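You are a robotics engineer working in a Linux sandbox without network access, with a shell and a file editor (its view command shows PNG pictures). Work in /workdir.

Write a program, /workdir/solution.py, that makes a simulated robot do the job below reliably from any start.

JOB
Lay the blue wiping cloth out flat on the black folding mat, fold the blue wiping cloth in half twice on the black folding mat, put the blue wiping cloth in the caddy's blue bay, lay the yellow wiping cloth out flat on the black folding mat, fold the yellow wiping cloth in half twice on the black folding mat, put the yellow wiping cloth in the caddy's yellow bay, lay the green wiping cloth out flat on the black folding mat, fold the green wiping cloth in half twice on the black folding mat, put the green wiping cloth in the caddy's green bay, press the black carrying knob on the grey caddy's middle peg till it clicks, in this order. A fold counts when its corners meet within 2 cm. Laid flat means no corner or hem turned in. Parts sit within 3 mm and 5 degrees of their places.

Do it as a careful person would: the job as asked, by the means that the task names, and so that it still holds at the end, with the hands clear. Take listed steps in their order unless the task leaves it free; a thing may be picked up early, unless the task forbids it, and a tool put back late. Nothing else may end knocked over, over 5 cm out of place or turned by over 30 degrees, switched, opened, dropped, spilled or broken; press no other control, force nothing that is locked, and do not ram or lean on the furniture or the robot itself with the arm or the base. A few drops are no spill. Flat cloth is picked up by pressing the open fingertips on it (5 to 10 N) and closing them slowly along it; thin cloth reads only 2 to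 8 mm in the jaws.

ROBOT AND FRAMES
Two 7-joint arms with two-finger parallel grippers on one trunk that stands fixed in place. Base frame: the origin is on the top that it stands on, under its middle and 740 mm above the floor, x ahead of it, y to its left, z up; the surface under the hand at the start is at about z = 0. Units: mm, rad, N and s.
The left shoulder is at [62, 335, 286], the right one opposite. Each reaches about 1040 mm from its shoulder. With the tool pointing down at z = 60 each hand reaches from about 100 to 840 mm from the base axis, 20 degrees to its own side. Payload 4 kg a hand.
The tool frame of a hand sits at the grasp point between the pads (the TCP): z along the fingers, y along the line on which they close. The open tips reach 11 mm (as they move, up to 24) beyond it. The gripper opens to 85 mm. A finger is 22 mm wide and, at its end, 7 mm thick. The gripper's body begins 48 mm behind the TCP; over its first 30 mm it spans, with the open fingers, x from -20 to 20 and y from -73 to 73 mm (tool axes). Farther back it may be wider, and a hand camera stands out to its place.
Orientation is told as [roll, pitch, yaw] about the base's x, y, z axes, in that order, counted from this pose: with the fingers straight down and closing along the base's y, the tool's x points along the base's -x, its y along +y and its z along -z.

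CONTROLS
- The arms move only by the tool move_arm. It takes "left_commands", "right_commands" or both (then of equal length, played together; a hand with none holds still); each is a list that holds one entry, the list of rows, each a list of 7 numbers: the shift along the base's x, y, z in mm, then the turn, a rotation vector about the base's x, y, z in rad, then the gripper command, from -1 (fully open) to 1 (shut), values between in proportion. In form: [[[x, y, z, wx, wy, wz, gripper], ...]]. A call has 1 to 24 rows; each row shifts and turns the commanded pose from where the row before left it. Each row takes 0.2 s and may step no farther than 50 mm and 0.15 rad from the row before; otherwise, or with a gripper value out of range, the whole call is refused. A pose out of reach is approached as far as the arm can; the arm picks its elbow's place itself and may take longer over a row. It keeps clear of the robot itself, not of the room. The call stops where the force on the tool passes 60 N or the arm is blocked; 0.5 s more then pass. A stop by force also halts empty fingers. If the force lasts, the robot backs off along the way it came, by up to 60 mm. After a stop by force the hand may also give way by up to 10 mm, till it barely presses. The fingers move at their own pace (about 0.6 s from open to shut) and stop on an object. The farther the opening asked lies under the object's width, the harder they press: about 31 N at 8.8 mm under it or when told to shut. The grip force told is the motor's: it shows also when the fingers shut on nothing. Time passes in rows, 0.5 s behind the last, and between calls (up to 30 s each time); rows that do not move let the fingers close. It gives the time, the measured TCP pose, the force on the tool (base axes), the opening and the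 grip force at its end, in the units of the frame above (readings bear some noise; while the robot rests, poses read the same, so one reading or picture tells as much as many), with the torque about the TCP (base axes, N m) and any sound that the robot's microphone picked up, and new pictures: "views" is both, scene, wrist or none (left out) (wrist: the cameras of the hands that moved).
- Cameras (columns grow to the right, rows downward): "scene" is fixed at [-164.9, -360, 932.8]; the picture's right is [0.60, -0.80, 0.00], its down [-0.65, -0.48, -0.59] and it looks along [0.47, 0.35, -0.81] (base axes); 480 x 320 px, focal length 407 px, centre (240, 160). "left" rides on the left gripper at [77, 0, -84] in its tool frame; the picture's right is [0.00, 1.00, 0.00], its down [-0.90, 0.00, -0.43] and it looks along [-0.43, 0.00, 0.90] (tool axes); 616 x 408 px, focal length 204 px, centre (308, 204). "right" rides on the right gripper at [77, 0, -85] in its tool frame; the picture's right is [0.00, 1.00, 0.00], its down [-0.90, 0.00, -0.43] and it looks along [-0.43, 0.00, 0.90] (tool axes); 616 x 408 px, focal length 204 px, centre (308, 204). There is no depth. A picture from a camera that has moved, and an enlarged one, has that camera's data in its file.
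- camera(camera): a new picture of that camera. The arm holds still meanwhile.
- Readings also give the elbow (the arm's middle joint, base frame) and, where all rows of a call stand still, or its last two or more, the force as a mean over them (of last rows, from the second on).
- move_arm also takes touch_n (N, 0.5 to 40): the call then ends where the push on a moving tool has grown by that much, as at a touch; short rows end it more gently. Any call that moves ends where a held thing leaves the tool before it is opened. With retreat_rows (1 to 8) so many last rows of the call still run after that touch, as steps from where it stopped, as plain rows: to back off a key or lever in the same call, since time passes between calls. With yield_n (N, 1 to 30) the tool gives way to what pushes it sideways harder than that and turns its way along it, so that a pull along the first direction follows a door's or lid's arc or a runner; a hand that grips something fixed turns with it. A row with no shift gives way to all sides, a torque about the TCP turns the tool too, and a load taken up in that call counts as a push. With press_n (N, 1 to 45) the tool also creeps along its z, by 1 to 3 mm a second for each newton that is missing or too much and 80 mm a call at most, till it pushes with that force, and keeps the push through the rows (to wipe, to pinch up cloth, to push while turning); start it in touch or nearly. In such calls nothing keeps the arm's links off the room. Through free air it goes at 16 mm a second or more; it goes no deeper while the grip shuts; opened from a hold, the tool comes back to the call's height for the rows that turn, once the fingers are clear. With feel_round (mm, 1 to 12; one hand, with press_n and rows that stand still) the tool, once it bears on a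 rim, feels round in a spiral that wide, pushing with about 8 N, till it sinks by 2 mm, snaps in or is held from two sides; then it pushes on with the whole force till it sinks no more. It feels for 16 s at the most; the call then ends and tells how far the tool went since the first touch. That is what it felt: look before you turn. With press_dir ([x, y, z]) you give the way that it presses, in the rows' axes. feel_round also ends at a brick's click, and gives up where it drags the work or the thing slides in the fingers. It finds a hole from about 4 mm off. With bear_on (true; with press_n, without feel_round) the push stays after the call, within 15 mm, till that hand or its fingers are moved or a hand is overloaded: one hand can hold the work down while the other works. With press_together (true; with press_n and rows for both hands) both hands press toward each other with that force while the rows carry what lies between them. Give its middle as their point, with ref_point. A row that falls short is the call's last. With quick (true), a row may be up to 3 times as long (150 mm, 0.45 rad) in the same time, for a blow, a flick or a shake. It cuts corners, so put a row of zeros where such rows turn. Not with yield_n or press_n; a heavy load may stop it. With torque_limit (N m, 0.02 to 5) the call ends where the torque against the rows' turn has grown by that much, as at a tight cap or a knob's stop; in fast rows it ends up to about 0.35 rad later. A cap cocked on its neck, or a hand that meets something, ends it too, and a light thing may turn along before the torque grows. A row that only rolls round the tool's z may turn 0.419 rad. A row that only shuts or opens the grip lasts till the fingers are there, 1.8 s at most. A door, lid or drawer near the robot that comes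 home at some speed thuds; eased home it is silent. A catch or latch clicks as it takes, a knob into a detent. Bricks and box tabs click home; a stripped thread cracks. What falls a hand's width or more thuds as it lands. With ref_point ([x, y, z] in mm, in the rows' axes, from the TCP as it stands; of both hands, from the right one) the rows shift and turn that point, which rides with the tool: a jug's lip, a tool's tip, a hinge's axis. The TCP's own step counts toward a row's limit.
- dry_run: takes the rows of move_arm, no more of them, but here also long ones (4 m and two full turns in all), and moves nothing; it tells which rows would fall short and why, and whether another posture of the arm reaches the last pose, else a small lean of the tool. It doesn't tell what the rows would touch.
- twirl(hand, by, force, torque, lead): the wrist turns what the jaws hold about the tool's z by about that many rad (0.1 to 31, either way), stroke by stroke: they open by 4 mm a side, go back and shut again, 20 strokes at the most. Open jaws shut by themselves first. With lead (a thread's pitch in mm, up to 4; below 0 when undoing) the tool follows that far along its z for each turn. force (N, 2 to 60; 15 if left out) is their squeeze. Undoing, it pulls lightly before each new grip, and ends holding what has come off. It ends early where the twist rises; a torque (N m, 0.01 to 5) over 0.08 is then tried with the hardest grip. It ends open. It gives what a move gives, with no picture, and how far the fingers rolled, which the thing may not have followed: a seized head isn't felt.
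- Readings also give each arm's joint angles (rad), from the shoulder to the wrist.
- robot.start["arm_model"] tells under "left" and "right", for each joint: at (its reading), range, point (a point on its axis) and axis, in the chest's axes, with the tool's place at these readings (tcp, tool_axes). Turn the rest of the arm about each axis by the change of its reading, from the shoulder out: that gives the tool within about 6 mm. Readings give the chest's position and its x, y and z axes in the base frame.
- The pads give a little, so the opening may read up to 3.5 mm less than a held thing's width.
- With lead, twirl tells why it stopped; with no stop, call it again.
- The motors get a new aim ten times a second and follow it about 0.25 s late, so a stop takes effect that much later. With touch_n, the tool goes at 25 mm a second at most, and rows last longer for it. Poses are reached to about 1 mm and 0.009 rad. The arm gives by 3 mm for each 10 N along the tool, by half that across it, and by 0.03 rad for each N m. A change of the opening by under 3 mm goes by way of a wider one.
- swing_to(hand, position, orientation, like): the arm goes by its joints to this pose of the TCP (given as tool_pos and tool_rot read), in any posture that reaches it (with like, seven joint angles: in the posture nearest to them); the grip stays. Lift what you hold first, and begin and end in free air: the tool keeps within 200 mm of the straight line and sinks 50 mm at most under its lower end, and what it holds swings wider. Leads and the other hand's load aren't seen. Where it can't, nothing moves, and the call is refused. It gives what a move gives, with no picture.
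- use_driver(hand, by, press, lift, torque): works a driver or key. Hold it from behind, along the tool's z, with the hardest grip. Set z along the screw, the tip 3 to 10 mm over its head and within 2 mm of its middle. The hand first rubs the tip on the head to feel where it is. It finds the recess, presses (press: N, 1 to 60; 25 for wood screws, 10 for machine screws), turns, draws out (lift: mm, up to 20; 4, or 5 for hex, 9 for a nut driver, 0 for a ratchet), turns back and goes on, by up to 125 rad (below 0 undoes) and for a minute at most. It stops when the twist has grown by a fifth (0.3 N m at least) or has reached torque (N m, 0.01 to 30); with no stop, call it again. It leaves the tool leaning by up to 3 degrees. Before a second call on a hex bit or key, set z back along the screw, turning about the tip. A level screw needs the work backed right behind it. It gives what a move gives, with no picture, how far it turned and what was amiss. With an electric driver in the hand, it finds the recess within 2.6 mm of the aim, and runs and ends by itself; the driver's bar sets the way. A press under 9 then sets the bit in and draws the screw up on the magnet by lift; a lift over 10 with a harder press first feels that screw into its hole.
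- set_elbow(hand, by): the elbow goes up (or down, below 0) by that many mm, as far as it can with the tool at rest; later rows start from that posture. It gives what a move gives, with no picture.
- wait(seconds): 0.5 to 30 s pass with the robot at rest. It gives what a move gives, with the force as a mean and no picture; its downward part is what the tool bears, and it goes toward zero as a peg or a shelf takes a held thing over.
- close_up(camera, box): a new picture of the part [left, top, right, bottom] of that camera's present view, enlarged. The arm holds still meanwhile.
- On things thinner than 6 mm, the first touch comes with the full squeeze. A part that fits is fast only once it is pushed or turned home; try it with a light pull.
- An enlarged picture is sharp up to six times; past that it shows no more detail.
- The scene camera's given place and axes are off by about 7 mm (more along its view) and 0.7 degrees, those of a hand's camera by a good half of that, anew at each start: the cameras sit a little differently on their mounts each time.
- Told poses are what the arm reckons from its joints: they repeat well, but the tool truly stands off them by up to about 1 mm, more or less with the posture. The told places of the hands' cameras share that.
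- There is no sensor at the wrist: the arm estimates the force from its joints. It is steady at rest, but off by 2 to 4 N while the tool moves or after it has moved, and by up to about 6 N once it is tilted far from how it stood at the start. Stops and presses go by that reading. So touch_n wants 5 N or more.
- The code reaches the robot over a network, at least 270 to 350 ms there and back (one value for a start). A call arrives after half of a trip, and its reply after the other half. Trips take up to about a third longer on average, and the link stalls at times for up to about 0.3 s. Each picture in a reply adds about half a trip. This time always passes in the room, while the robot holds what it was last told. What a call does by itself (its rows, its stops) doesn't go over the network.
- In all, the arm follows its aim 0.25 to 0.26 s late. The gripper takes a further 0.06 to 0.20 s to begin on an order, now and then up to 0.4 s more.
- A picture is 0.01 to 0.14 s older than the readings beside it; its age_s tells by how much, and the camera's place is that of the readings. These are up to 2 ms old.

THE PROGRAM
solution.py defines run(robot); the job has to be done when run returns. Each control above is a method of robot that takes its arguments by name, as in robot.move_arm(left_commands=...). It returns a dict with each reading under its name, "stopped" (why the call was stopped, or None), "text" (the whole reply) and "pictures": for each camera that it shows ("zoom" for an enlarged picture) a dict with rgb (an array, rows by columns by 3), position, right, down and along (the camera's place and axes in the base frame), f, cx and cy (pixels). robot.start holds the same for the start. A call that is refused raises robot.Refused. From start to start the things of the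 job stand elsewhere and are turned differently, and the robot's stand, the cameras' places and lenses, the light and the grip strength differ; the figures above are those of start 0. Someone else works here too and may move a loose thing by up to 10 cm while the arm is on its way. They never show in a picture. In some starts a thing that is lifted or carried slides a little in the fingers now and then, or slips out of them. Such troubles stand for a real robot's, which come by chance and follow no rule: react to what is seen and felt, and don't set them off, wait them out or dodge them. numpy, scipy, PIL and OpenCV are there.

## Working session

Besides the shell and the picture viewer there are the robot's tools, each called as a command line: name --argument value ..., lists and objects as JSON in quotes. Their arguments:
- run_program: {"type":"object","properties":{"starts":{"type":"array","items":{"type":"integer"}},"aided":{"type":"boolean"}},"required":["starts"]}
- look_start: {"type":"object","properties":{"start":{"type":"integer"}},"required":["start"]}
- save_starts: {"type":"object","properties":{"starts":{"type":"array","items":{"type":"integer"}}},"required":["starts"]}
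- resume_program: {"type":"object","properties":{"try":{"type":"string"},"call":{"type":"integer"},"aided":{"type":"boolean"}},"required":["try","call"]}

Start 0 reads:
t: 0.0
left_tool_pos: [452.9, 79.1, 341.2]
left_tool_rot: [0.0, 0.0, 0.0]
left_contact_force: [0.0, 0.0, 0.0]
left_wrist_torque: [0.0, 0.0, 0.0]
left_opening: 85.3
left_finger_force: 0.0
left_joint angles: [0.349, 0.396, -0.342, 1.276, 0.131, 1.491, 2.464]
left_elbow: [213.1, 281.0, 675.1]
right_tool_pos: [503.2, -332.3, 254.1]
right_tool_rot: [0.0, 0.0, -0.002]
right_contact_force: [0.0, 0.0, 0.0]
right_wrist_torque: [0.0, 0.0, 0.0]
right_opening: 85.3
right_finger_force: 0.1
right_joint angles: [-0.716, 0.668, -1.236, 1.553, 0.641, 1.381, 2.564]
right_elbow: [247.0, -505.9, 620.1]
chest position: [0.2, 0.0, 285.8]
chest axes: [[1.0, 0.0, 0.0], [0.0, 1.0, 0.0], [0.0, 0.0, 1.0]]
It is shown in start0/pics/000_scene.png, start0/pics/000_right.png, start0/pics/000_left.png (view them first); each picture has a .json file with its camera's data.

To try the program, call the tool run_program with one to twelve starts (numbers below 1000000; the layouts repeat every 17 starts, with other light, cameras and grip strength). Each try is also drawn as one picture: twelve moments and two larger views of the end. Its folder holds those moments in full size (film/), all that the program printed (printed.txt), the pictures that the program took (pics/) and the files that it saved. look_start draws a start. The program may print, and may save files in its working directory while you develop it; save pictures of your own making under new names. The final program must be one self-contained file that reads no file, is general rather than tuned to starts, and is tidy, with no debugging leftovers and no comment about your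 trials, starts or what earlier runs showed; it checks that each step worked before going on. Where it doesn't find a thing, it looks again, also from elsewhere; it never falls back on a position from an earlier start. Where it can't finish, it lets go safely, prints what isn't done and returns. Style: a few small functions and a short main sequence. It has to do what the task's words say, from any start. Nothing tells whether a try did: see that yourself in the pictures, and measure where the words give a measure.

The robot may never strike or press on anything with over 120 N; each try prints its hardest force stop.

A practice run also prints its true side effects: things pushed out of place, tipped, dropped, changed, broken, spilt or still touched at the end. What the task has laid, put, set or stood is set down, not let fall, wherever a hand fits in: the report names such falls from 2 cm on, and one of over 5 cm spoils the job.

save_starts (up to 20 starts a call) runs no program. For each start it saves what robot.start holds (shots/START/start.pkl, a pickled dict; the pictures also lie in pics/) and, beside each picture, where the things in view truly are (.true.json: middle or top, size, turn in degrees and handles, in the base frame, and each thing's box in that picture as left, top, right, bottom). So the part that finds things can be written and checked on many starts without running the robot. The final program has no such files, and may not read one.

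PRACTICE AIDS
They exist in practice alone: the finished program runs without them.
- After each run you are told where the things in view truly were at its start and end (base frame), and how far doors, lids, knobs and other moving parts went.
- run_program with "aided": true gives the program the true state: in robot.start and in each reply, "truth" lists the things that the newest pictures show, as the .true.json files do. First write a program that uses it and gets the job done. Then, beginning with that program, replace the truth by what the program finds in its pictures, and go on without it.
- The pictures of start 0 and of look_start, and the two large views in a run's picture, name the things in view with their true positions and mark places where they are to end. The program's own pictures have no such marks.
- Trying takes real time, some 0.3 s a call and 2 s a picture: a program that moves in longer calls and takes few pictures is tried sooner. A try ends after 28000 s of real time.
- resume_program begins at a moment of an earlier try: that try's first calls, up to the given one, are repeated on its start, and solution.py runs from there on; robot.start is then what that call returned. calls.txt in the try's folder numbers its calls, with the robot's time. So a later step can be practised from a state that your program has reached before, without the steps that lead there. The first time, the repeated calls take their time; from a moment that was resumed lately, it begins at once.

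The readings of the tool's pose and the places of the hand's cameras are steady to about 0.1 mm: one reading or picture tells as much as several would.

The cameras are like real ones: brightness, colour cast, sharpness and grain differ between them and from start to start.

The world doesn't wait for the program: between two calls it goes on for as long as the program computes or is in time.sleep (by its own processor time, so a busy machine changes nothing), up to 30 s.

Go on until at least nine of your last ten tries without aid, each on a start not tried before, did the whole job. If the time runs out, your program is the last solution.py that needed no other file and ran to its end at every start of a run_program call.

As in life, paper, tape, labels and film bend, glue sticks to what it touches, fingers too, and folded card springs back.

```bash
cd /workdir && ls -laR . | head -50 && cat start0/pics/*.json && nproc && free -g && python3 -V
```

```text
.:
total 16
drwxr-xr-x  4 agent agent 4096 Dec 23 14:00 .
drwxr-xr-x 22 root  root  4096 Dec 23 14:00 ..
drwxr-xr-x  2 agent agent 4096 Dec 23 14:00 pics
drwxr-xr-x  3 agent agent 4096 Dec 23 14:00 start0

./pics:
total 8
drwxr-xr-x 2 agent agent 4096 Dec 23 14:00 .
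drwxr-xr-x 4 agent agent 4096 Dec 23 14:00 ..

./start0:
total 12
drwxr-xr-x 3 agent agent 4096 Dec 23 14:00 .
drwxr-xr-x 4 agent agent 4096 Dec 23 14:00 ..
drwxr-xr-x 2 agent agent 4096 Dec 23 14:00 pics

./start0/pics:
total 1004
drwxr-xr-x 2 agent agent   4096 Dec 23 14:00 .
drwxr-xr-x 3 agent agent   4096 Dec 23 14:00 ..
-rw-r--r-- 1 agent agent    193 Jan  1  1970 000_left.json
-rw-r--r-- 1 agent agent 368922 Jan  1  1970 000_left.png
-rw-r--r-- 1 agent agent    193 Jan  1  1970 000_right.json
-rw-r--r-- 1 agent agent 389435 Jan  1  1970 000_right.png
-rw-r--r-- 1 agent agent    196 Jan  1  1970 000_scene.json
-rw-r--r-- 1 agent agent 237823 Jan  1  1970 000_scene.png
{"position": [376.0, 79.4, 426.2], "right": [0.0006, 1.0, -0.0003], "down": [0.9028, -0.0005, 0.4302], "along": [0.4302, -0.0005, -0.9028], "f": 204.0, "cx": 308.0, "cy": 204.0, "age_s": 0.041}{"position": [425.5, -332.2, 338.6], "right": [0.0015, 1.0, 0.0001], "down": [0.9028, -0.0014, 0.4301], "along": [0.4301, -0.0006, -0.9028], "f": 204.0, "cx": 308.0, "cy": 204.0, "age_s": 0.04}{"position": [-164.9, -360.0, 932.8], "right": [0.5998, -0.8001, 0.0], "down": [-0.6457, -0.4841, -0.5905], "along": [0.4725, 0.3542, -0.807], "f": 406.6, "cx": 240.0, "cy": 160.0, "age_s": 0.062}2
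               total        used        free      shared  buff/cache   available
Mem:               3           0           3           0           0           3
Swap:              0           0           0
Python 3.13.15
```

View /workdir/start0/pics/000_scene.png

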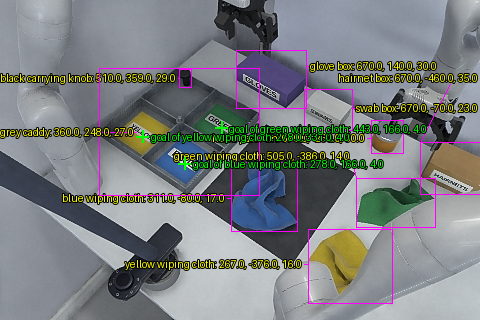

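View /workdir/start0/pics/000_right.png

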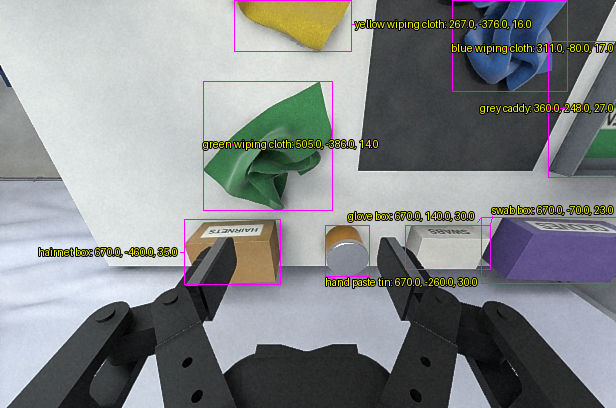

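View /workdir/start0/pics/000_left.png

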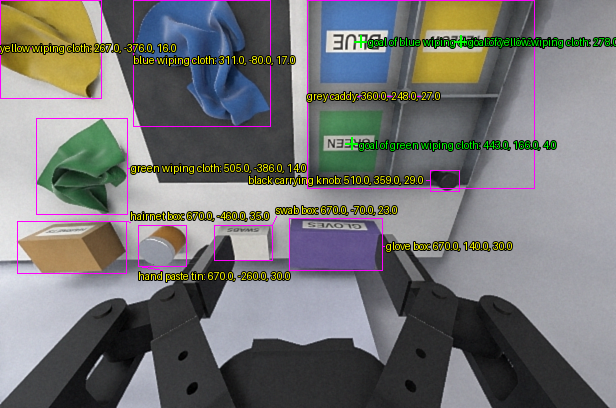

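save_starts --starts '[0,1,2,3,4,5,6,7,8,9,10,11,12,13,14,15,16]'

```text
shots/0: start.pkl, pics/000_scene.true.json, pics/000_right.true.json, pics/000_left.true.json
shots/1: start.pkl, pics/000_scene.true.json, pics/000_right.true.json, pics/000_left.true.json
shots/2: start.pkl, pics/000_scene.true.json, pics/000_right.true.json, pics/000_left.true.json
shots/3: start.pkl, pics/000_scene.true.json, pics/000_right.true.json, pics/000_left.true.json
shots/4: start.pkl, pics/000_scene.true.json, pics/000_right.true.json, pics/000_left.true.json
shots/5: start.pkl, pics/000_scene.true.json, pics/000_right.true.json, pics/000_left.true.json
shots/6: start.pkl, pics/000_scene.true.json, pics/000_right.true.json, pics/000_left.true.json
shots/7: start.pkl, pics/000_scene.true.json, pics/000_right.true.json, pics/000_left.true.json
shots/8: start.pkl, pics/000_scene.true.json, pics/000_right.true.json, pics/000_left.true.json
shots/9: start.pkl, pics/000_scene.true.json, pics/000_right.true.json, pics/000_left.true.json
shots/10: start.pkl, pics/000_scene.true.json, pics/000_right.true.json, pics/000_left.true.json
shots/11: start.pkl, pics/000_scene.true.json, pics/000_right.true.json, pics/000_left.true.json
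shots/12: start.pkl, pics/000_scene.true.json, pics/000_right.true.json, pics/000_left.true.json
shots/13: start.pkl, pics/000_scene.true.json, pics/000_right.true.json, pics/000_left.true.json
shots/14: start.pkl, pics/000_scene.true.json, pics/000_right.true.json, pics/000_left.true.json
shots/15: start.pkl, pics/000_scene.true.json, pics/000_right.true.json, pics/000_left.true.json
shots/16: start.pkl, pics/000_scene.true.json, pics/000_right.true.json, pics/000_left.true.json
```

```bash
cd /workdir && ls -R shots/0 && cat shots/0/pics/000_scene.true.json && echo && python3 -c "
import pickle
d=pickle.load(open('shots/0/start.pkl','rb'))
for k,v in d.items():
    if k=='pictures':
        print({c:{a:(b if a!='rgb' else b.shape) for a,b in p.items()} for c,p in v.items()})
    else: print(k,v)
"; pip list 2>/dev/null; which gcc g++ cc clang
```

```text
shots/0:
pics
start.pkl

shots/0/pics:
000_left.json
000_left.png
000_left.true.json
000_right.json
000_right.png
000_right.true.json
000_scene.json
000_scene.png
000_scene.true.json
{"time_s": 0.0, "things": [{"name": "blue wiping cloth", "centre": [311.0, -80.0, 17.0], "corners": [[391.0, -92.0, 23.0], [380.0, 11.0, 3.0], [204.0, -67.0, 11.0], [292.0, -200.0, 23.0]], "top_z": 48.0, "own_corners": [[380.0, 11.0, 3.0], [357.0, -106.0, 3.0], [292.0, -200.0, 23.0], [257.0, -50.0, 3.0]], "lies_open": 0.4, "box": [231, 162, 297, 231]}, {"name": "black folding mat", "top": [360.0, -95.0, 2.0], "size": [300.0, 332.0], "yaw": -90.0}, {"name": "caddy's blue bay", "top": [278.0, 166.0, 4.0], "size": [158.0, 158.0], "yaw": -90.0}, {"name": "yellow wiping cloth", "centre": [267.0, -376.0, 16.0], "corners": [[294.0, -452.0, 28.0], [356.0, -310.0, 15.0], [189.0, -277.0, 3.0], [252.0, -471.0, 14.0]], "top_z": 56.0, "own_corners":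 [[228.0, -382.0, 1.0], [260.0, -469.0, 2.0], [338.0, -311.0, 1.0], [189.0, -277.0, 3.0]], "lies_open": 0.41, "box": [308, 229, 392, 303]}, {"name": "caddy's yellow bay", "top": [278.0, 331.0, 4.0], "size": [158.0, 158.0], "yaw": -90.0}, {"name": "green wiping cloth", "centre": [505.0, -386.0, 14.0], "corners": [[596.0, -387.0, 1.0], [461.0, -294.0, 9.0], [393.0, -314.0, 1.0], [523.0, -507.0, 7.0]], "top_z": 50.0, "own_corners": [[393.0, -314.0, 1.0], [535.0, -343.0, 1.0], [596.0, -387.0, 1.0], [523.0, -507.0, 7.0]], "lies_open": 0.4, "box": [356, 178, 435, 227]}, {"name": "caddy's green bay", "top": [443.0, 166.0, 4.0], "size": [158.0, 158.0], "yaw": -90.0}, {"name": "black carrying knob", "centre": [510.0, 359.0, 29.0], "size": [36.0, 35.0, 50.0], "yaw": -4.0, "tilt": 1, "foot_top_z": [4.0, 54.0], "box": [179, 69, 191, 87]}, {"name": "hand paste tin", "centre": [670.0, -260.0, 30.0], "size": [75.0, 75.0, 60.0], "yaw": -90.0, "tilt": 0, "foot_top_z": [0.0, 60.0], "box": [371, 120, 403, 153]}, {"name": "hairnet box", "centre": [670.0, -460.0, 35.0], "size": [140.0, 90.0, 70.0], "yaw": -87.0, "tilt": 0, "foot_top_z": [0.0, 70.0], "box": [420, 142, 480, 194]}, {"name": "glove box", "centre": [670.0, 140.0, 30.0], "size": [200.0, 100.0, 60.0], "yaw": -93.0, "tilt": 0, "foot_top_z": [0.0, 60.0], "box": [236, 50, 306, 108]}, {"name": "grey caddy", "centre": [360.0, 248.0, 27.0], "size": [332.0, 332.0, 54.0], "yaw": -90.0, "tilt": 0, "foot_top_z": [0.0, 54.0], "box": [99, 68, 259, 195]}, {"name": "swab box", "centre": [670.0, -70.0, 23.0], "size": [120.0, 70.0, 45.0], "yaw": -91.0, "tilt": 0, "foot_top_z": [0.0, 45.0], "box": [304, 89, 352, 130]}]}
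stopped None
text t: 0.0
left_tool_pos: [452.9, 79.1, 341.2]
left_tool_rot: [0.0, 0.0, 0.0]
left_contact_force: [0.0, 0.0, 0.0]
left_wrist_torque: [0.0, 0.0, 0.0]
left_opening: 85.3
left_finger_force: 0.0
left_joint angles: [0.349, 0.396, -0.342, 1.276, 0.131, 1.491, 2.464]
left_elbow: [213.1, 281.0, 675.1]
right_tool_pos: [503.2, -332.3, 254.1]
right_tool_rot: [0.0, 0.0, -0.002]
right_contact_force: [0.0, 0.0, 0.0]
right_wrist_torque: [0.0, 0.0, 0.0]
right_opening: 85.3
right_finger_force: 0.1
right_joint angles: [-0.716, 0.668, -1.236, 1.553, 0.641, 1.381, 2.564]
right_elbow: [247.0, -505.9, 620.1]
chest position: [0.2, 0.0, 285.8]
chest axes: [[1.0, 0.0, 0.0], [0.0, 1.0, 0.0], [0.0, 0.0, 1.0]]
t 0.0
left_tool_pos [452.9, 79.1, 341.2]
left_tool_rot [0.0, 0.0, 0.0]
left_contact_force [0.0, 0.0, 0.0]
left_wrist_torque [0.0, 0.0, 0.0]
left_opening 85.3
left_finger_force 0.0
left_joint angles [0.349, 0.396, -0.342, 1.276, 0.131, 1.491, 2.464]
left_elbow [213.1, 281.0, 675.1]
right_tool_pos [503.2, -332.3, 254.1]
right_tool_rot [0.0, 0.0, -0.002]
right_contact_force [0.0, 0.0, 0.0]
right_wrist_torque [0.0, 0.0, 0.0]
right_opening 85.3
right_finger_force 0.1
right_joint angles [-0.716, 0.668, -1.236, 1.553, 0.641, 1.381, 2.564]
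right_elbow [247.0, -505.9, 620.1]
chest position [0.2, 0.0, 285.8]
chest axes [[1.0, 0.0, 0.0], [0.0, 1.0, 0.0], [0.0, 0.0, 1.0]]
{'scene': {'position': array([-164.9, -360. ,  932.8]), 'right': array([ 0.5998, -0.8001,  0.    ]), 'down': array([-0.6457, -0.4841, -0.5905]), 'along': array([ 0.4725,  0.3542, -0.807 ]), 'f': 406.6, 'cx': 240.0, 'cy': 160.0, 'age_s': 0.062, 'rgb': (320, 480, 3)}, 'right': {'position': array([ 425.5, -332.2,  338.6]), 'right': array([1.5e-03, 1.0e+00, 1.0e-04]), 'down': array([ 0.9028, -0.0014,  0.4301]), 'along': array([ 4.301e-01, -6.000e-04, -9.028e-01]), 'f': 204.0, 'cx': 308.0, 'cy': 204.0, 'age_s': 0.04, 'rgb': (408, 616, 3)}, 'left': {'position': array([376. ,  79.4, 426.2]), 'right': array([ 6.e-04,  1.e+00, -3.e-04]), 'down': array([ 9.028e-01, -5.000e-04,  4.302e-01]), 'along': array([ 4.302e-01, -5.000e-04, -9.028e-01]), 'f': 204.0, 'cx': 308.0, 'cy': 204.0, 'age_s': 0.041, 'rgb': (408, 616, 3)}}
arm_model {'left': {'at': [0.34854, 0.39567, -0.34243, 1.27618, 0.1302, 1.49051, 2.46493], 'range': [[-3.05433, 3.05433], [-2.19911, 2.19911], [-3.05433, 3.05433], [0.03491, 2.53073], [-3.05433, 3.05433], [-2.04204, 2.04204], [-3.05433, 3.05433]], 'point': [[60.0, 330.0, -128.3], [61.8, 335.1, 0.0], [140.2, 313.3, 194.2], [212.5, 280.7, 389.1], [370.6, 145.6, 373.4], [452.8, 79.3, 364.9], [452.8, 79.1, 197.5]], 'axis': [[0.0, 0.0, -1.0], [0.3416, 0.9398, 0.0], [0.3623, -0.1317, 0.9227], [0.613, 0.7794, -0.1294], [0.7771, -0.6244, -0.0795], [0.6264, 0.7795, 0.0], [0.0005, -0.0004, -1.0]], 'slides': [False, False, False, False, False, False, False], 'tcp': [452.8, 79.0, 55.4], 'tool_axes': [[-1.0, 0.0003, -0.0005], [0.0003, 1.0, -0.0004], [0.0005, -0.0004, -1.0]]}, 'right': {'at': [-0.71628, 0.66898, -1.23587, 1.55299, 0.63984, 1.37986, 2.56354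], 'range': [[-3.05433, 3.05433], [-2.19911, 2.19911], [-3.05433, 3.05433], [0.03491, 2.53073], [-3.05433, 3.05433], [-2.04204, 2.04204], [-3.05433, 3.05433]], 'point': [[60.0, -330.0, -128.3], [56.5, -334.1, 0.0], [150.7, -424.5, 165.1], [246.9, -505.5, 333.8], [416.2, -389.2, 298.0], [503.3, -332.3, 277.9], [503.2, -332.3, 110.4]], 'axis': [[0.0, 0.0, 1.0], [0.6566, 0.7542, 0.0], [-0.4678, 0.4072, -0.7845], [-0.3429, 0.7344, 0.5857], [-0.8228, -0.5356, 0.1899], [-0.5457, 0.838, -0.0006], [-0.0002, 0.0005, 1.0]], 'slides': [False, False, False, False, False, False, False], 'tcp': [503.3, -332.3, -31.6], 'tool_axes': [[-1.0, 0.0009, -0.0002], [0.0009, 1.0, -0.0005], [0.0002, -0.0005, -1.0]]}}which: no gcc in (/usr/local/sbin:/usr/local/bin:/usr/sbin:/usr/bin:/sbin:/bin)
which: no g++ in (/usr/local/sbin:/usr/local/bin:/usr/sbin:/usr/bin:/sbin:/bin)
which: no cc in (/usr/local/sbin:/usr/local/bin:/usr/sbin:/usr/bin:/sbin:/bin)
which: no clang in (/usr/local/sbin:/usr/local/bin:/usr/sbin:/usr/bin:/sbin:/bin)
```

```bash
cd /workdir && python3 -c "
import numpy, scipy, cv2, PIL
print(numpy.__version__, scipy.__version__, cv2.__version__, PIL.__version__)
"
mkdir -p dev v && cat > dev/montage.py <<'E'
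import pickle, numpy as np, cv2
ims=[]
for s in range(17):
    d=pickle.load(open(f'shots/{s}/start.pkl','rb'))
    im=d['pictures']['scene']['rgb'][:,:,::-1].copy()
    cv2.putText(im,str(s),(5,20),0,0.7,(0,0,255),2)
    ims.append(im)
ims.append(ims[0]*0)
cv2.imwrite('v/m1.png',np.vstack([np.hstack(ims[i:i+3]) for i in (0,3,6)]))
cv2.imwrite('v/m2.png',np.vstack([np.hstack(ims[i:i+3]) for i in (9,12,15)]))
E
python3 dev/montage.py
python3 - <<'E'
import json,pickle
for s in range(17):
    th={}
    for c in ('scene','left','right'):
        for t in json.load(open(f'/workdir/shots/{s}/pics/000_{c}.true.json'))['things']: th[t['name']]=t
    d=pickle.load(open(f'/workdir/shots/{s}/start.pkl','rb'))
    print('---',s,d['left_tool_pos'],d['right_tool_pos'],d['chest position'],d['pictures']['scene']['position'],d['pictures']['scene']['f'],d['pictures']['left']['f'])
    for n,t in th.items():
        print('  ',n,t.get('centre',t.get('top')),t.get('size'),t.get('yaw'),t.get('lies_open',''),t.get('top_z',''))
E
```

```text
2.3.5 1.16.1 4.12.0 12.3.0
--- 0 [452.9, 79.1, 341.2] [503.2, -332.3, 254.1] [0.2, 0.0, 285.8] [-164.9 -360.   932.8] 406.6 204.0
   blue wiping cloth [311.0, -80.0, 17.0] None None 0.4 48.0
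   black folding mat [360.0, -95.0, 2.0] [300.0, 332.0] -90.0  
   caddy's blue bay [278.0, 166.0, 4.0] [158.0, 158.0] -90.0  
   yellow wiping cloth [267.0, -376.0, 16.0] None None 0.41 56.0
   caddy's yellow bay [278.0, 331.0, 4.0] [158.0, 158.0] -90.0  
   green wiping cloth [505.0, -386.0, 14.0] None None 0.4 50.0
   caddy's green bay [443.0, 166.0, 4.0] [158.0, 158.0] -90.0  
   black carrying knob [510.0, 359.0, 29.0] [36.0, 35.0, 50.0] -4.0  
   hand paste tin [670.0, -260.0, 30.0] [75.0, 75.0, 60.0] -90.0  
   hairnet box [670.0, -460.0, 35.0] [140.0, 90.0, 70.0] -87.0  
   glove box [670.0, 140.0, 30.0] [200.0, 100.0, 60.0] -93.0  
   grey caddy [360.0, 248.0, 27.0] [332.0, 332.0, 54.0] -90.0  
   swab box [670.0, -70.0, 23.0] [120.0, 70.0, 45.0] -91.0  
--- 1 [454.7, 61.8, 242.1] [459.8, -289.8, 253.6] [-0.2, 0.0, 285.9] [ 350.3 -802.1  647.9] 345.7 204.0
   blue wiping cloth [320.0, -89.0, 16.0] None None 0.39 54.0
   black folding mat [360.0, -95.0, 2.0] [300.0, 332.0] -90.0  
   caddy's blue bay [278.0, 165.0, 4.0] [158.0, 158.0] -90.0  
   yellow wiping cloth [267.0, -334.0, 15.0] None None 0.47 50.0
   caddy's yellow bay [278.0, 330.0, 4.0] [158.0, 158.0] -90.0  
   green wiping cloth [524.0, -372.0, 15.0] None None 0.41 48.0
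   caddy's green bay [443.0, 165.0, 4.0] [158.0, 158.0] -90.0  
   black carrying knob [480.0, 316.0, 29.0] [36.0, 35.0, 50.0] -41.0  
   hand paste tin [670.0, -260.0, 30.0] [75.0, 75.0, 60.0] -90.0  
   glove box [670.0, 140.0, 30.0] [200.0, 100.0, 60.0] -93.0  
   grey caddy [360.0, 248.0, 27.0] [332.0, 332.0, 54.0] -90.0  
   swab box [670.0, -70.0, 23.0] [120.0, 70.0, 45.0] -91.0  
   hairnet box [670.0, -460.0, 35.0] [140.0, 90.0, 70.0] -87.0  
--- 2 [457.3, 53.8, 267.8] [498.7, -385.4, 258.2] [-0.1, 0.1, 286.0] [ 417.3 -790.   625. ] 332.6 204.0
   blue wiping cloth [280.0, -46.0, 16.0] None None 0.44 54.0
   black folding mat [310.0, -95.0, 2.0] [300.0, 332.0] -90.0  
   caddy's blue bay [228.0, 165.0, 4.0] [158.0, 158.0] -90.0  
   yellow wiping cloth [206.0, -341.0, 14.0] None None 0.42 53.0
   caddy's yellow bay [228.0, 330.0, 4.0] [158.0, 158.0] -90.0  
   green wiping cloth [438.0, -369.0, 21.0] None None 0.28 66.0
   caddy's green bay [393.0, 165.0, 4.0] [158.0, 158.0] -90.0  
   black carrying knob [403.0, 284.0, 29.0] [36.0, 35.0, 50.0] 61.0  
   hairnet box [620.0, -460.0, 35.0] [140.0, 90.0, 70.0] -87.0  
   hand paste tin [620.0, -260.0, 30.0] [75.0, 75.0, 60.0] -90.0  
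   glove box [620.0, 140.0, 30.0] [200.0, 100.0, 60.0] -93.0  
   swab box [620.0, -70.0, 23.0] [120.0, 70.0, 45.0] -91.0  
   grey caddy [310.0, 248.0, 27.0] [332.0, 332.0, 54.0] -90.0  
--- 3 [542.0, 42.2, 299.6] [439.6, -320.1, 293.1] [0.2, -0.1, 285.8] [ 629.7 -594.8  765.8] 311.9 204.0
   blue wiping cloth [322.0, -119.0, 16.0] None None 0.41 52.0
   black folding mat [360.0, -95.0, 2.0] [300.0, 332.0] -90.0  
   caddy's blue bay [278.0, 165.0, 4.0] [158.0, 158.0] -90.0  
   yellow wiping cloth [280.0, -384.0, 17.0] None None 0.41 53.0
   caddy's yellow bay [278.0, 330.0, 4.0] [158.0, 158.0] -90.0  
   green wiping cloth [486.0, -381.0, 21.0] None None 0.29 67.0
   caddy's green bay [443.0, 165.0, 4.0] [158.0, 158.0] -90.0  
   black carrying knob [442.0, 233.0, 29.0] [36.0, 35.0, 50.0] 84.0  
   glove box [670.0, 140.0, 30.0] [200.0, 100.0, 60.0] -93.0  
   swab box [670.0, -70.0, 23.0] [120.0, 70.0, 45.0] -91.0  
   hand paste tin [670.0, -260.0, 30.0] [75.0, 75.0, 60.0] -90.0  
   hairnet box [670.0, -460.0, 35.0] [140.0, 90.0, 70.0] -87.0  
   grey caddy [360.0, 248.0, 27.0] [332.0, 332.0, 54.0] -90.0  
--- 4 [541.8, 42.6, 319.2] [511.5, -397.8, 272.0] [-0.3, 0.1, 285.8] [ 260.2 -627.1  857.5] 386.8 204.0
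   blue wiping cloth [321.0, -76.0, 17.0] None None 0.4 55.0
   black folding mat [360.0, -95.0, 2.0] [300.0, 332.0] -90.0  
   caddy's blue bay [278.0, 165.0, 4.0] [158.0, 158.0] -90.0  
   yellow wiping cloth [217.0, -337.0, 19.0] None None 0.32 55.0
   caddy's yellow bay [278.0, 330.0, 4.0] [158.0, 158.0] -90.0  
   green wiping cloth [513.0, -357.0, 15.0] None None 0.4 50.0
   caddy's green bay [443.0, 165.0, 4.0] [158.0, 158.0] -90.0  
   black carrying knob [472.0, 371.0, 29.0] [36.0, 35.0, 50.0] -171.0  
   hairnet box [670.0, -460.0, 35.0] [140.0, 90.0, 70.0] -87.0  
   hand paste tin [670.0, -260.0, 30.0] [75.0, 75.0, 60.0] -90.0  
   glove box [670.0, 140.0, 30.0] [200.0, 100.0, 60.0] -93.0  
   swab box [670.0, -70.0, 23.0] [120.0, 70.0, 45.0] -91.0  
   grey caddy [360.0, 248.0, 27.0] [332.0, 332.0, 54.0] -90.0  
--- 5 [447.0, 106.4, 311.7] [362.9, -281.3, 347.9] [0.0, 0.1, 285.8] [ 549.4 -962.2  988.2] 439.6 204.0
   blue wiping cloth [339.0, -49.0, 17.0] None None 0.42 53.0
   black folding mat [360.0, -95.0, 2.0] [300.0, 332.0] -90.0  
   caddy's blue bay [278.0, 166.0, 4.0] [158.0, 158.0] -90.0  
   yellow wiping cloth [246.0, -372.0, 23.0] None None 0.33 70.0
   caddy's yellow bay [278.0, 331.0, 4.0] [158.0, 158.0] -90.0  
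   green wiping cloth [506.0, -396.0, 17.0] None None 0.36 62.0
   caddy's green bay [443.0, 166.0, 4.0] [158.0, 158.0] -90.0  
   black carrying knob [405.0, 313.0, 29.0] [36.0, 35.0, 50.0] -152.0  
   grey caddy [360.0, 248.0, 27.0] [332.0, 332.0, 54.0] -90.0  
   glove box [670.0, 140.0, 30.0] [200.0, 100.0, 60.0] -93.0  
   swab box [670.0, -70.0, 23.0] [120.0, 70.0, 45.0] -91.0  
   hand paste tin [670.0, -260.0, 30.0] [75.0, 75.0, 60.0] -90.0  
--- 6 [447.8, 106.0, 254.3] [435.5, -325.6, 256.4] [0.0, 0.0, 285.8] [ 623.8 -419.7  950.2] 288.7 204.0
   blue wiping cloth [374.0, -57.0, 20.0] None None 0.32 61.0
   black folding mat [360.0, -95.0, 2.0] [300.0, 332.0] -90.0  
   caddy's blue bay [278.0, 165.0, 4.0] [158.0, 158.0] -90.0  
   yellow wiping cloth [275.0, -389.0, 15.0] None None 0.43 51.0
   caddy's yellow bay [278.0, 330.0, 4.0] [158.0, 158.0] -90.0  
   green wiping cloth [492.0, -421.0, 14.0] None None 0.4 57.0
   caddy's green bay [443.0, 165.0, 4.0] [158.0, 158.0] -90.0  
   black carrying knob [474.0, 357.0, 29.0] [36.0, 35.0, 50.0] -14.0  
   grey caddy [360.0, 248.0, 27.0] [332.0, 332.0, 54.0] -90.0  
   glove box [670.0, 140.0, 30.0] [200.0, 100.0, 60.0] -93.0  
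   hand paste tin [670.0, -260.0, 30.0] [75.0, 75.0, 60.0] -90.0  
   hairnet box [670.0, -460.0, 35.0] [140.0, 90.0, 70.0] -87.0  
   swab box [670.0, -70.0, 23.0] [120.0, 70.0, 45.0] -91.0  
--- 7 [459.3, 36.1, 256.6] [375.5, -266.9, 320.3] [0.0, -0.0, 286.0] [ 620.6 -855.5 1065.8] 430.6 204.0
   blue wiping cloth [342.0, -68.0, 16.0] None None 0.41 49.0
   black folding mat [360.0, -95.0, 2.0] [300.0, 332.0] -90.0  
   caddy's blue bay [278.0, 166.0, 4.0] [158.0, 158.0] -90.0  
   yellow wiping cloth [242.0, -366.0, 15.0] None None 0.39 51.0
   caddy's yellow bay [278.0, 331.0, 4.0] [158.0, 158.0] -90.0  
   green wiping cloth [507.0, -389.0, 16.0] None None 0.39 55.0
   caddy's green bay [443.0, 166.0, 4.0] [158.0, 158.0] -90.0  
   black carrying knob [475.0, 313.0, 29.0] [36.0, 35.0, 50.0] -21.0  
   glove box [670.0, 140.0, 30.0] [200.0, 100.0, 60.0] -93.0  
   swab box [670.0, -70.0, 23.0] [120.0, 70.0, 45.0] -91.0  
   grey caddy [360.0, 248.0, 27.0] [332.0, 332.0, 54.0] -90.0  
   hand paste tin [670.0, -260.0, 30.0] [75.0, 75.0, 60.0] -90.0  
--- 8 [537.3, 79.7, 307.5] [423.1, -340.7, 251.9] [0.1, 0.0, 285.7] [  92.9 -644.2  866.2] 383.6 204.0
   blue wiping cloth [361.0, -55.0, 16.0] None None 0.44 55.0
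   black folding mat [360.0, -95.0, 2.0] [300.0, 332.0] -90.0  
   caddy's blue bay [278.0, 165.0, 4.0] [158.0, 158.0] -90.0  
   yellow wiping cloth [262.0, -342.0, 20.0] None None 0.35 61.0
   green wiping cloth [489.0, -428.0, 15.0] None None 0.41 51.0
   caddy's green bay [443.0, 165.0, 4.0] [158.0, 158.0] -90.0  
   black carrying knob [510.0, 385.0, 29.0] [36.0, 35.0, 50.0] -56.0  
   glove box [670.0, 140.0, 30.0] [200.0, 100.0, 60.0] -93.0  
   hand paste tin [670.0, -260.0, 30.0] [75.0, 75.0, 60.0] -90.0  
   swab box [670.0, -70.0, 23.0] [120.0, 70.0, 45.0] -91.0  
   hairnet box [670.0, -460.0, 35.0] [140.0, 90.0, 70.0] -87.0  
   grey caddy [360.0, 248.0, 27.0] [332.0, 332.0, 54.0] -90.0  
--- 9 [452.6, 81.6, 317.0] [418.9, -346.2, 276.1] [-0.1, -0.0, 285.9] [  180.9 -1076.8   805.9] 439.6 204.0
   blue wiping cloth [348.0, -61.0, 18.0] None None 0.39 58.0
   black folding mat [360.0, -95.0, 2.0] [300.0, 332.0] -90.0  
   caddy's blue bay [278.0, 165.0, 4.0] [158.0, 158.0] -90.0  
   yellow wiping cloth [266.0, -385.0, 14.0] None None 0.42 45.0
   caddy's yellow bay [278.0, 330.0, 4.0] [158.0, 158.0] -90.0  
   green wiping cloth [461.0, -359.0, 18.0] None None 0.34 59.0
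   caddy's green bay [443.0, 165.0, 4.0] [158.0, 158.0] -90.0  
   black carrying knob [424.0, 351.0, 29.0] [36.0, 35.0, 50.0] 86.0  
   hand paste tin [670.0, -260.0, 30.0] [75.0, 75.0, 60.0] -90.0  
   grey caddy [360.0, 248.0, 27.0] [332.0, 332.0, 54.0] -90.0  
   glove box [670.0, 140.0, 30.0] [200.0, 100.0, 60.0] -93.0  
   hairnet box [670.0, -460.0, 35.0] [140.0, 90.0, 70.0] -87.0  
   swab box [670.0, -70.0, 23.0] [120.0, 70.0, 45.0] -91.0  
--- 10 [538.4, 72.2, 305.0] [378.3, -261.7, 332.9] [-0.0, -0.0, 285.6] [ 561.7 -623.5  773. ] 306.3 204.0
   blue wiping cloth [326.0, -63.0, 16.0] None None 0.41 52.0
   black folding mat [360.0, -95.0, 2.0] [300.0, 332.0] -90.0  
   caddy's blue bay [278.0, 166.0, 4.0] [158.0, 158.0] -90.0  
   yellow wiping cloth [254.0, -357.0, 15.0] None None 0.42 45.0
   caddy's yellow bay [278.0, 331.0, 4.0] [158.0, 158.0] -90.0  
   green wiping cloth [505.0, -365.0, 17.0] None None 0.39 60.0
   caddy's green bay [443.0, 166.0, 4.0] [158.0, 158.0] -90.0  
   black carrying knob [480.0, 354.0, 29.0] [36.0, 35.0, 50.0] 91.0  
   glove box [670.0, 140.0, 30.0] [200.0, 100.0, 60.0] -93.0  
   swab box [670.0, -70.0, 23.0] [120.0, 70.0, 45.0] -91.0  
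   grey caddy [360.0, 248.0, 27.0] [332.0, 332.0, 54.0] -90.0  
   hand paste tin [670.0, -260.0, 30.0] [75.0, 75.0, 60.0] -90.0  
--- 11 [450.8, 90.8, 272.6] [473.0, -356.1, 303.7] [0.0, -0.2, 285.8] [ 223.5 -797.8  735.6] 327.7 204.0
   blue wiping cloth [344.0, -61.0, 17.0] None None 0.4 54.0
   black folding mat [360.0, -95.0, 2.0] [300.0, 332.0] -90.0  
   caddy's blue bay [278.0, 165.0, 4.0] [158.0, 158.0] -90.0  
   yellow wiping cloth [272.0, -370.0, 14.0] None None 0.46 49.0
   caddy's yellow bay [278.0, 330.0, 4.0] [158.0, 158.0] -90.0  
   green wiping cloth [501.0, -436.0, 15.0] None None 0.39 53.0
   caddy's green bay [443.0, 165.0, 4.0] [158.0, 158.0] -90.0  
   black carrying knob [423.0, 280.0, 29.0] [36.0, 35.0, 50.0] -14.0  
   grey caddy [360.0, 248.0, 27.0] [332.0, 332.0, 54.0] -90.0  
   glove box [670.0, 140.0, 30.0] [200.0, 100.0, 60.0] -93.0  
   hairnet box [670.0, -460.0, 35.0] [140.0, 90.0, 70.0] -87.0  
   hand paste tin [670.0, -260.0, 30.0] [75.0, 75.0, 60.0] -90.0  
   swab box [670.0, -70.0, 23.0] [120.0, 70.0, 45.0] -91.0  
--- 12 [451.0, 87.8, 287.2] [507.7, -449.0, 329.0] [0.1, -0.2, 285.7] [ 368.6 -715.8  837.9] 397.7 204.0
   blue wiping cloth [322.0, -119.0, 16.0] None None 0.41 52.0
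   black folding mat [360.0, -95.0, 2.0] [300.0, 332.0] -90.0  
   caddy's blue bay [278.0, 165.0, 4.0] [158.0, 158.0] -90.0  
   yellow wiping cloth [283.0, -373.0, 12.0] None None 0.47 48.0
   caddy's yellow bay [278.0, 330.0, 4.0] [158.0, 158.0] -90.0  
   green wiping cloth [507.0, -407.0, 16.0] None None 0.39 55.0
   caddy's green bay [443.0, 165.0, 4.0] [158.0, 158.0] -90.0  
   black carrying knob [417.0, 306.0, 29.0] [36.0, 35.0, 50.0] 75.0  
   grey caddy [360.0, 248.0, 27.0] [332.0, 332.0, 54.0] -90.0  
   hairnet box [670.0, -460.0, 35.0] [140.0, 90.0, 70.0] -87.0  
   glove box [670.0, 140.0, 30.0] [200.0, 100.0, 60.0] -93.0  
   swab box [670.0, -70.0, 23.0] [120.0, 70.0, 45.0] -91.0  
   hand paste tin [670.0, -260.0, 30.0] [75.0, 75.0, 60.0] -90.0  
--- 13 [369.3, 70.8, 338.8] [519.5, -388.7, 264.0] [0.0, -0.0, 285.5] [ 228.  -637.3  846.9] 392.5 204.0
   blue wiping cloth [366.0, -52.0, 18.0] None None 0.33 51.0
   black folding mat [360.0, -95.0, 2.0] [300.0, 332.0] -90.0  
   caddy's blue bay [278.0, 165.0, 4.0] [158.0, 158.0] -90.0  
   yellow wiping cloth [261.0, -361.0, 15.0] None None 0.41 51.0
   caddy's yellow bay [278.0, 330.0, 4.0] [158.0, 158.0] -90.0  
   green wiping cloth [476.0, -349.0, 14.0] None None 0.37 57.0
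   caddy's green bay [443.0, 165.0, 4.0] [158.0, 158.0] -90.0  
   black carrying knob [493.0, 373.0, 29.0] [36.0, 35.0, 50.0] -53.0  
   hairnet box [670.0, -460.0, 35.0] [140.0, 90.0, 70.0] -87.0  
   hand paste tin [670.0, -260.0, 30.0] [75.0, 75.0, 60.0] -90.0  
   grey caddy [360.0, 248.0, 27.0] [332.0, 332.0, 54.0] -90.0  
   swab box [670.0, -70.0, 23.0] [120.0, 70.0, 45.0] -91.0  
   glove box [670.0, 140.0, 30.0] [200.0, 100.0, 60.0] -93.0  
--- 14 [448.4, 101.0, 292.6] [457.9, -428.4, 274.0] [0.1, -0.0, 285.8] [  80.6 -914.4 1077.7] 439.6 204.0
   blue wiping cloth [319.0, -78.0, 17.0] None None 0.4 54.0
   black folding mat [310.0, -95.0, 2.0] [300.0, 332.0] -90.0  
   yellow wiping cloth [195.0, -398.0, 15.0] None None 0.39 53.0
   green wiping cloth [449.0, -397.0, 16.0] None None 0.41 53.0
   caddy's green bay [393.0, 165.0, 4.0] [158.0, 158.0] -90.0  
   black carrying knob [490.0, 304.0, 26.0] [36.0, 35.0, 50.0] -108.0  
   hairnet box [620.0, -460.0, 35.0] [140.0, 90.0, 70.0] -87.0  
   glove box [620.0, 140.0, 30.0] [200.0, 100.0, 60.0] -93.0  
   hand paste tin [620.0, -260.0, 30.0] [75.0, 75.0, 60.0] -90.0  
   grey caddy [310.0, 248.0, 27.0] [332.0, 332.0, 54.0] -90.0  
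   swab box [620.0, -70.0, 23.0] [120.0, 70.0, 45.0] -91.0  
--- 15 [541.9, 44.7, 291.2] [462.5, -406.1, 296.3] [-0.0, -0.1, 285.8] [ 351.3 -741.1  744.9] 322.6 204.0
   blue wiping cloth [356.0, -57.0, 18.0] None None 0.34 49.0
   black folding mat [360.0, -95.0, 2.0] [300.0, 332.0] -90.0  
   caddy's blue bay [278.0, 165.0, 4.0] [158.0, 158.0] -90.0  
   yellow wiping cloth [276.0, -395.0, 16.0] None None 0.45 57.0
   caddy's yellow bay [278.0, 330.0, 4.0] [158.0, 158.0] -90.0  
   green wiping cloth [484.0, -408.0, 18.0] None None 0.34 62.0
   caddy's green bay [443.0, 165.0, 4.0] [158.0, 158.0] -90.0  
   black carrying knob [409.0, 321.0, 29.0] [36.0, 35.0, 50.0] 124.0  
   glove box [670.0, 140.0, 30.0] [200.0, 100.0, 60.0] -93.0  
   swab box [670.0, -70.0, 23.0] [120.0, 70.0, 45.0] -91.0  
   hairnet box [670.0, -460.0, 35.0] [140.0, 90.0, 70.0] -87.0  
   hand paste tin [670.0, -260.0, 30.0] [75.0, 75.0, 60.0] -90.0  
   grey caddy [360.0, 248.0, 27.0] [332.0, 332.0, 54.0] -90.0  
--- 16 [449.9, 94.5, 246.9] [518.5, -406.2, 290.1] [-0.2, 0.0, 285.6] [ 359.7 -795.5  733.1] 307.3 204.0
   blue wiping cloth [382.0, -69.0, 17.0] None None 0.43 53.0
   black folding mat [360.0, -95.0, 2.0] [300.0, 332.0] -90.0  
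   caddy's blue bay [278.0, 165.0, 4.0] [158.0, 158.0] -90.0  
   yellow wiping cloth [256.0, -346.0, 16.0] None None 0.41 54.0
   caddy's yellow bay [278.0, 330.0, 4.0] [158.0, 158.0] -90.0  
   green wiping cloth [494.0, -443.0, 16.0] None None 0.38 56.0
   caddy's green bay [443.0, 165.0, 4.0] [158.0, 158.0] -90.0  
   black carrying knob [377.0, 332.0, 29.0] [36.0, 35.0, 50.0] 37.0  
   grey caddy [360.0, 248.0, 27.0] [332.0, 332.0, 54.0] -90.0  
   hairnet box [670.0, -460.0, 35.0] [140.0, 90.0, 70.0] -87.0  
   glove box [670.0, 140.0, 30.0] [200.0, 100.0, 60.0] -93.0  
   hand paste tin [670.0, -260.0, 30.0] [75.0, 75.0, 60.0] -90.0  
   swab box [670.0, -70.0, 23.0] [120.0, 70.0, 45.0] -91.0  
```

View /workdir/v/m1.png

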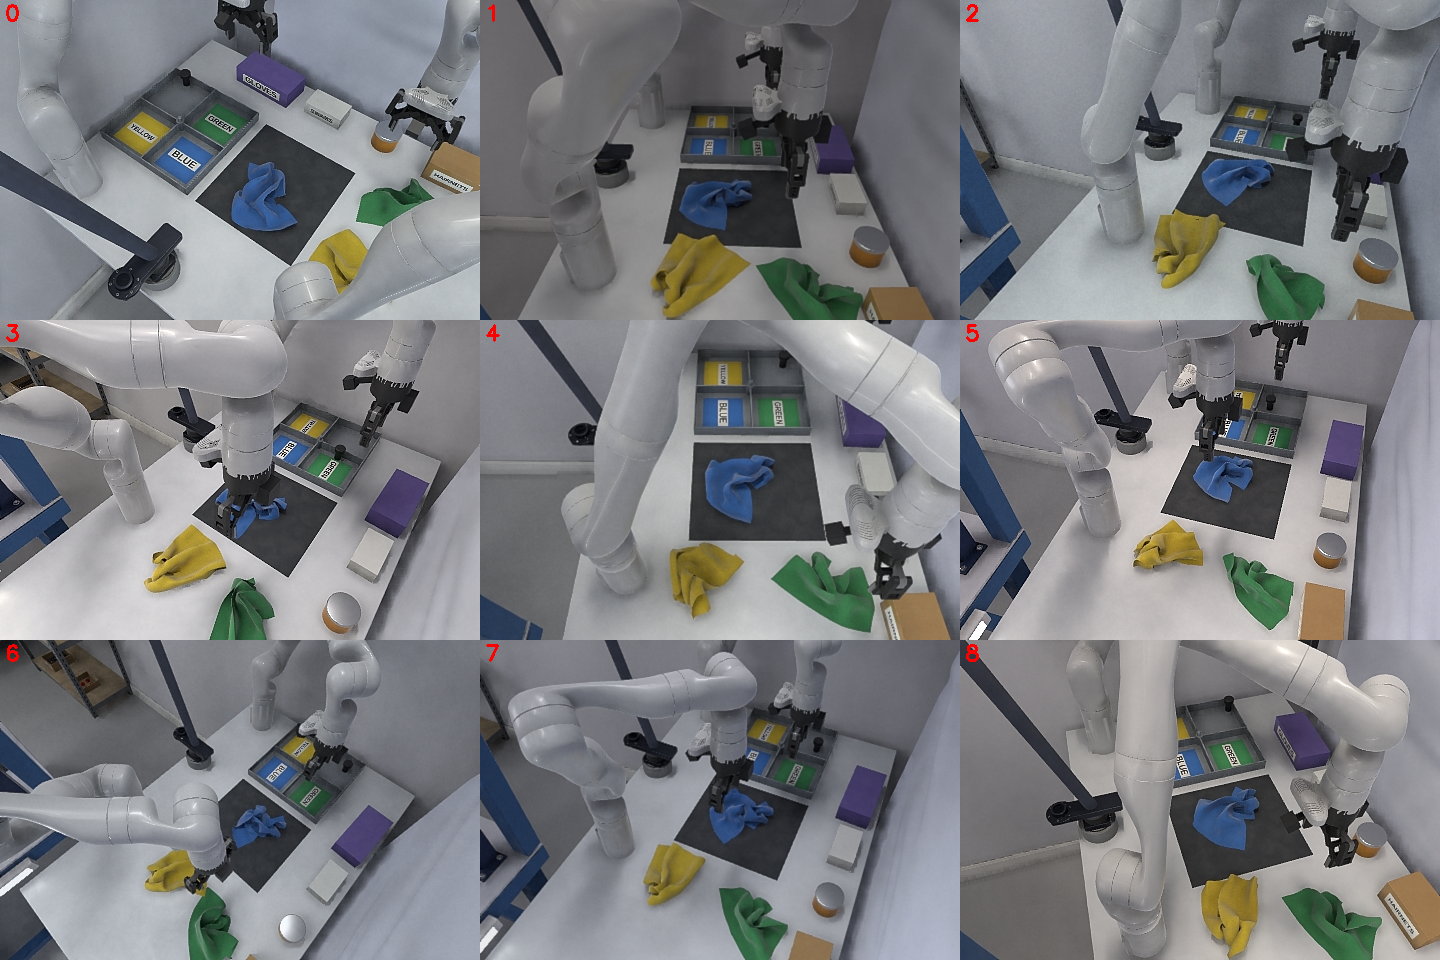

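View /workdir/v/m2.png

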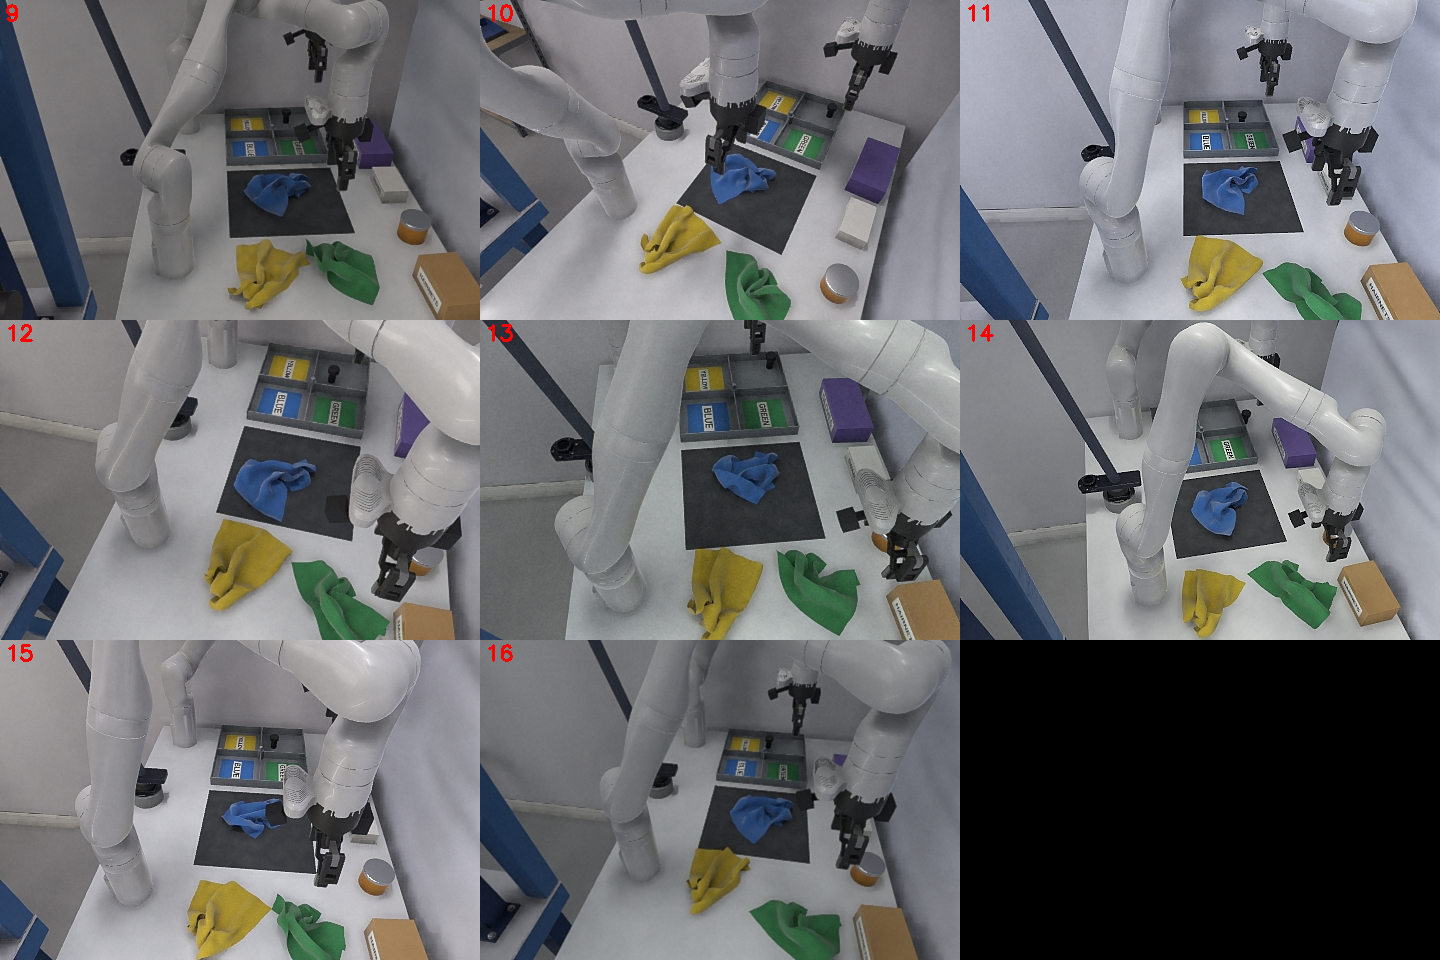

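```bash
cd /workdir && cat > dev/base.py <<'E'
import time, pickle, json
import numpy as np, cv2
from scipy.spatial.transform import Rotation as Rot
R0 = np.diag([-1., 1., -1.])
def ori(yaw=0., pitch=0., roll=0.):
    return Rot.from_euler('xyz', [roll, pitch, yaw]).as_matrix() @ R0
class Rig:
    def __init__(s, robot):
        s.robot = robot; s.last = robot.start
        s.grip = {h: (-1. if s.last[h+'_finger_force'] < 3 and s.last[h+'_opening'] > 80 else 1. if s.last[h+'_finger_force'] >= 3 else 1-2*s.last[h+'_opening']/85) for h in ('left','right')}
        s.t0 = time.time(); s.log = []
    def pos(s, h): return np.array(s.last[h+'_tool_pos'], float)
    def rot(s, h):
        r = s.last[h+'_tool_rot']; return ori(r[2], r[1], r[0])
    def note(s, r, tag=''):
        if 'left_tool_pos' in r: s.last = r
        s.log.append((tag, r))
        return r
    def show(s, tag, h):
        r = s.last
        print(f"[{time.time()-s.t0:6.1f}] t={r['t']} {tag} {h} p={r[h+'_tool_pos']} r={r[h+'_tool_rot']} F={r[h+'_contact_force']} o={r[h+'_opening']} ff={r[h+'_finger_force']} stop={r['stopped']}")
    def go(s, speed=40., turn=0.14, hold=0, **kw):
        """kw: left=(pos, rot, grip), right=..."""
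        goals = {h: kw.pop(h) for h in ('left','right') if h in kw}
        n = 1; D = {}
        for h,(p,R,g) in goals.items():
            d = np.zeros(3) if p is None else np.array(p,float)-s.pos(h)
            w = np.zeros(3) if R is None else Rot.from_matrix(R@s.rot(h).T).as_rotvec()
            if g is not None: s.grip[h] = g
            D[h] = (d,w); n = max(n, int(np.ceil(np.linalg.norm(d)/speed)), int(np.ceil(np.linalg.norm(w)/turn)))
        rows = {h: [[*(d/n), *(w/n), s.grip[h]]]*n + [[0,0,0,0,0,0,s.grip[h]]]*hold for h,(d,w) in D.items()}
        return s.play(rows, **kw)
    def play(s, rows, **kw):
        n = len(next(iter(rows.values())))
        for i in range(0,n,24):
            r = s.note(s.robot.move_arm(**{h+'_commands': [[[float(x) for x in q] for q in v[i:i+24]]] for h,v in rows.items()}, **kw))
            if r['stopped']: break
        for h in rows: s.show('move', h)
        return r
    def cam(s, c, tag=''):
        r = s.note(s.robot.camera(camera=c), tag); return r
    def zoom(s, c, box, tag=''):
        r = s.note(s.robot.close_up(camera=c, box=[int(x) for x in box]), tag); return r
    def save(s):
        pickle.dump(s.log, open('log.pkl','wb'))
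def truth(r, name):
    for t in r.get('truth') or []:
        if isinstance(t, dict) and t['name'].startswith(name): return t
def gcmd(mm): return 1-2*mm/85.
E
cat > dev/e1.py <<'E'
def run(robot):
    g = Rig(robot)
    try:
        print(type(robot.start.get('truth')), robot.start.get('truth'))
        g.go(left=([350,300,350],ori(0),None), right=([330,-80,260],ori(0,0.44),None))
        r = g.cam('right'); print(r['text']); print(r.keys()); print(r.get('truth'))
        print(time.time()-g.t0)
        r = g.zoom('right',[188,104,428,304]); print(r['text']); print({k:(v if k!='rgb' else v.shape) for k,v in r['pictures']['zoom'].items()})
        print(time.time()-g.t0)
        r = g.zoom('right',[258,154,358,254]);print({k:(v if k!='rgb' else v.shape) for k,v in r['pictures']['zoom'].items()})
        g.go(right=([372,0,60],ori(0),gcmd(40)))
        g.go(right=([372,0,10],None,None), speed=5, touch_n=6)
        r = g.cam('right')
        r=g.play({'right':[[0,0,0,0,0,0,gcmd(40-5*i)] for i in range(1,9)]+[[0,0,0,0,0,0,1]]*2}, press_n=7)
        print(r['text'])
        r = g.cam('right'); print(truth(r,'blue'))
        g.go(right=([360,-95,380],None,None))
        r = g.cam('right'); print(truth(r,'blue'))
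        r = g.cam('scene'); print(truth(r,'blue'))
        r = g.cam('left'); print(truth(r,'blue'))
        print(time.time()-g.t0)
    finally:
        g.save()
E
cat dev/base.py dev/e1.py > solution.py
```

```text
(no output)
```

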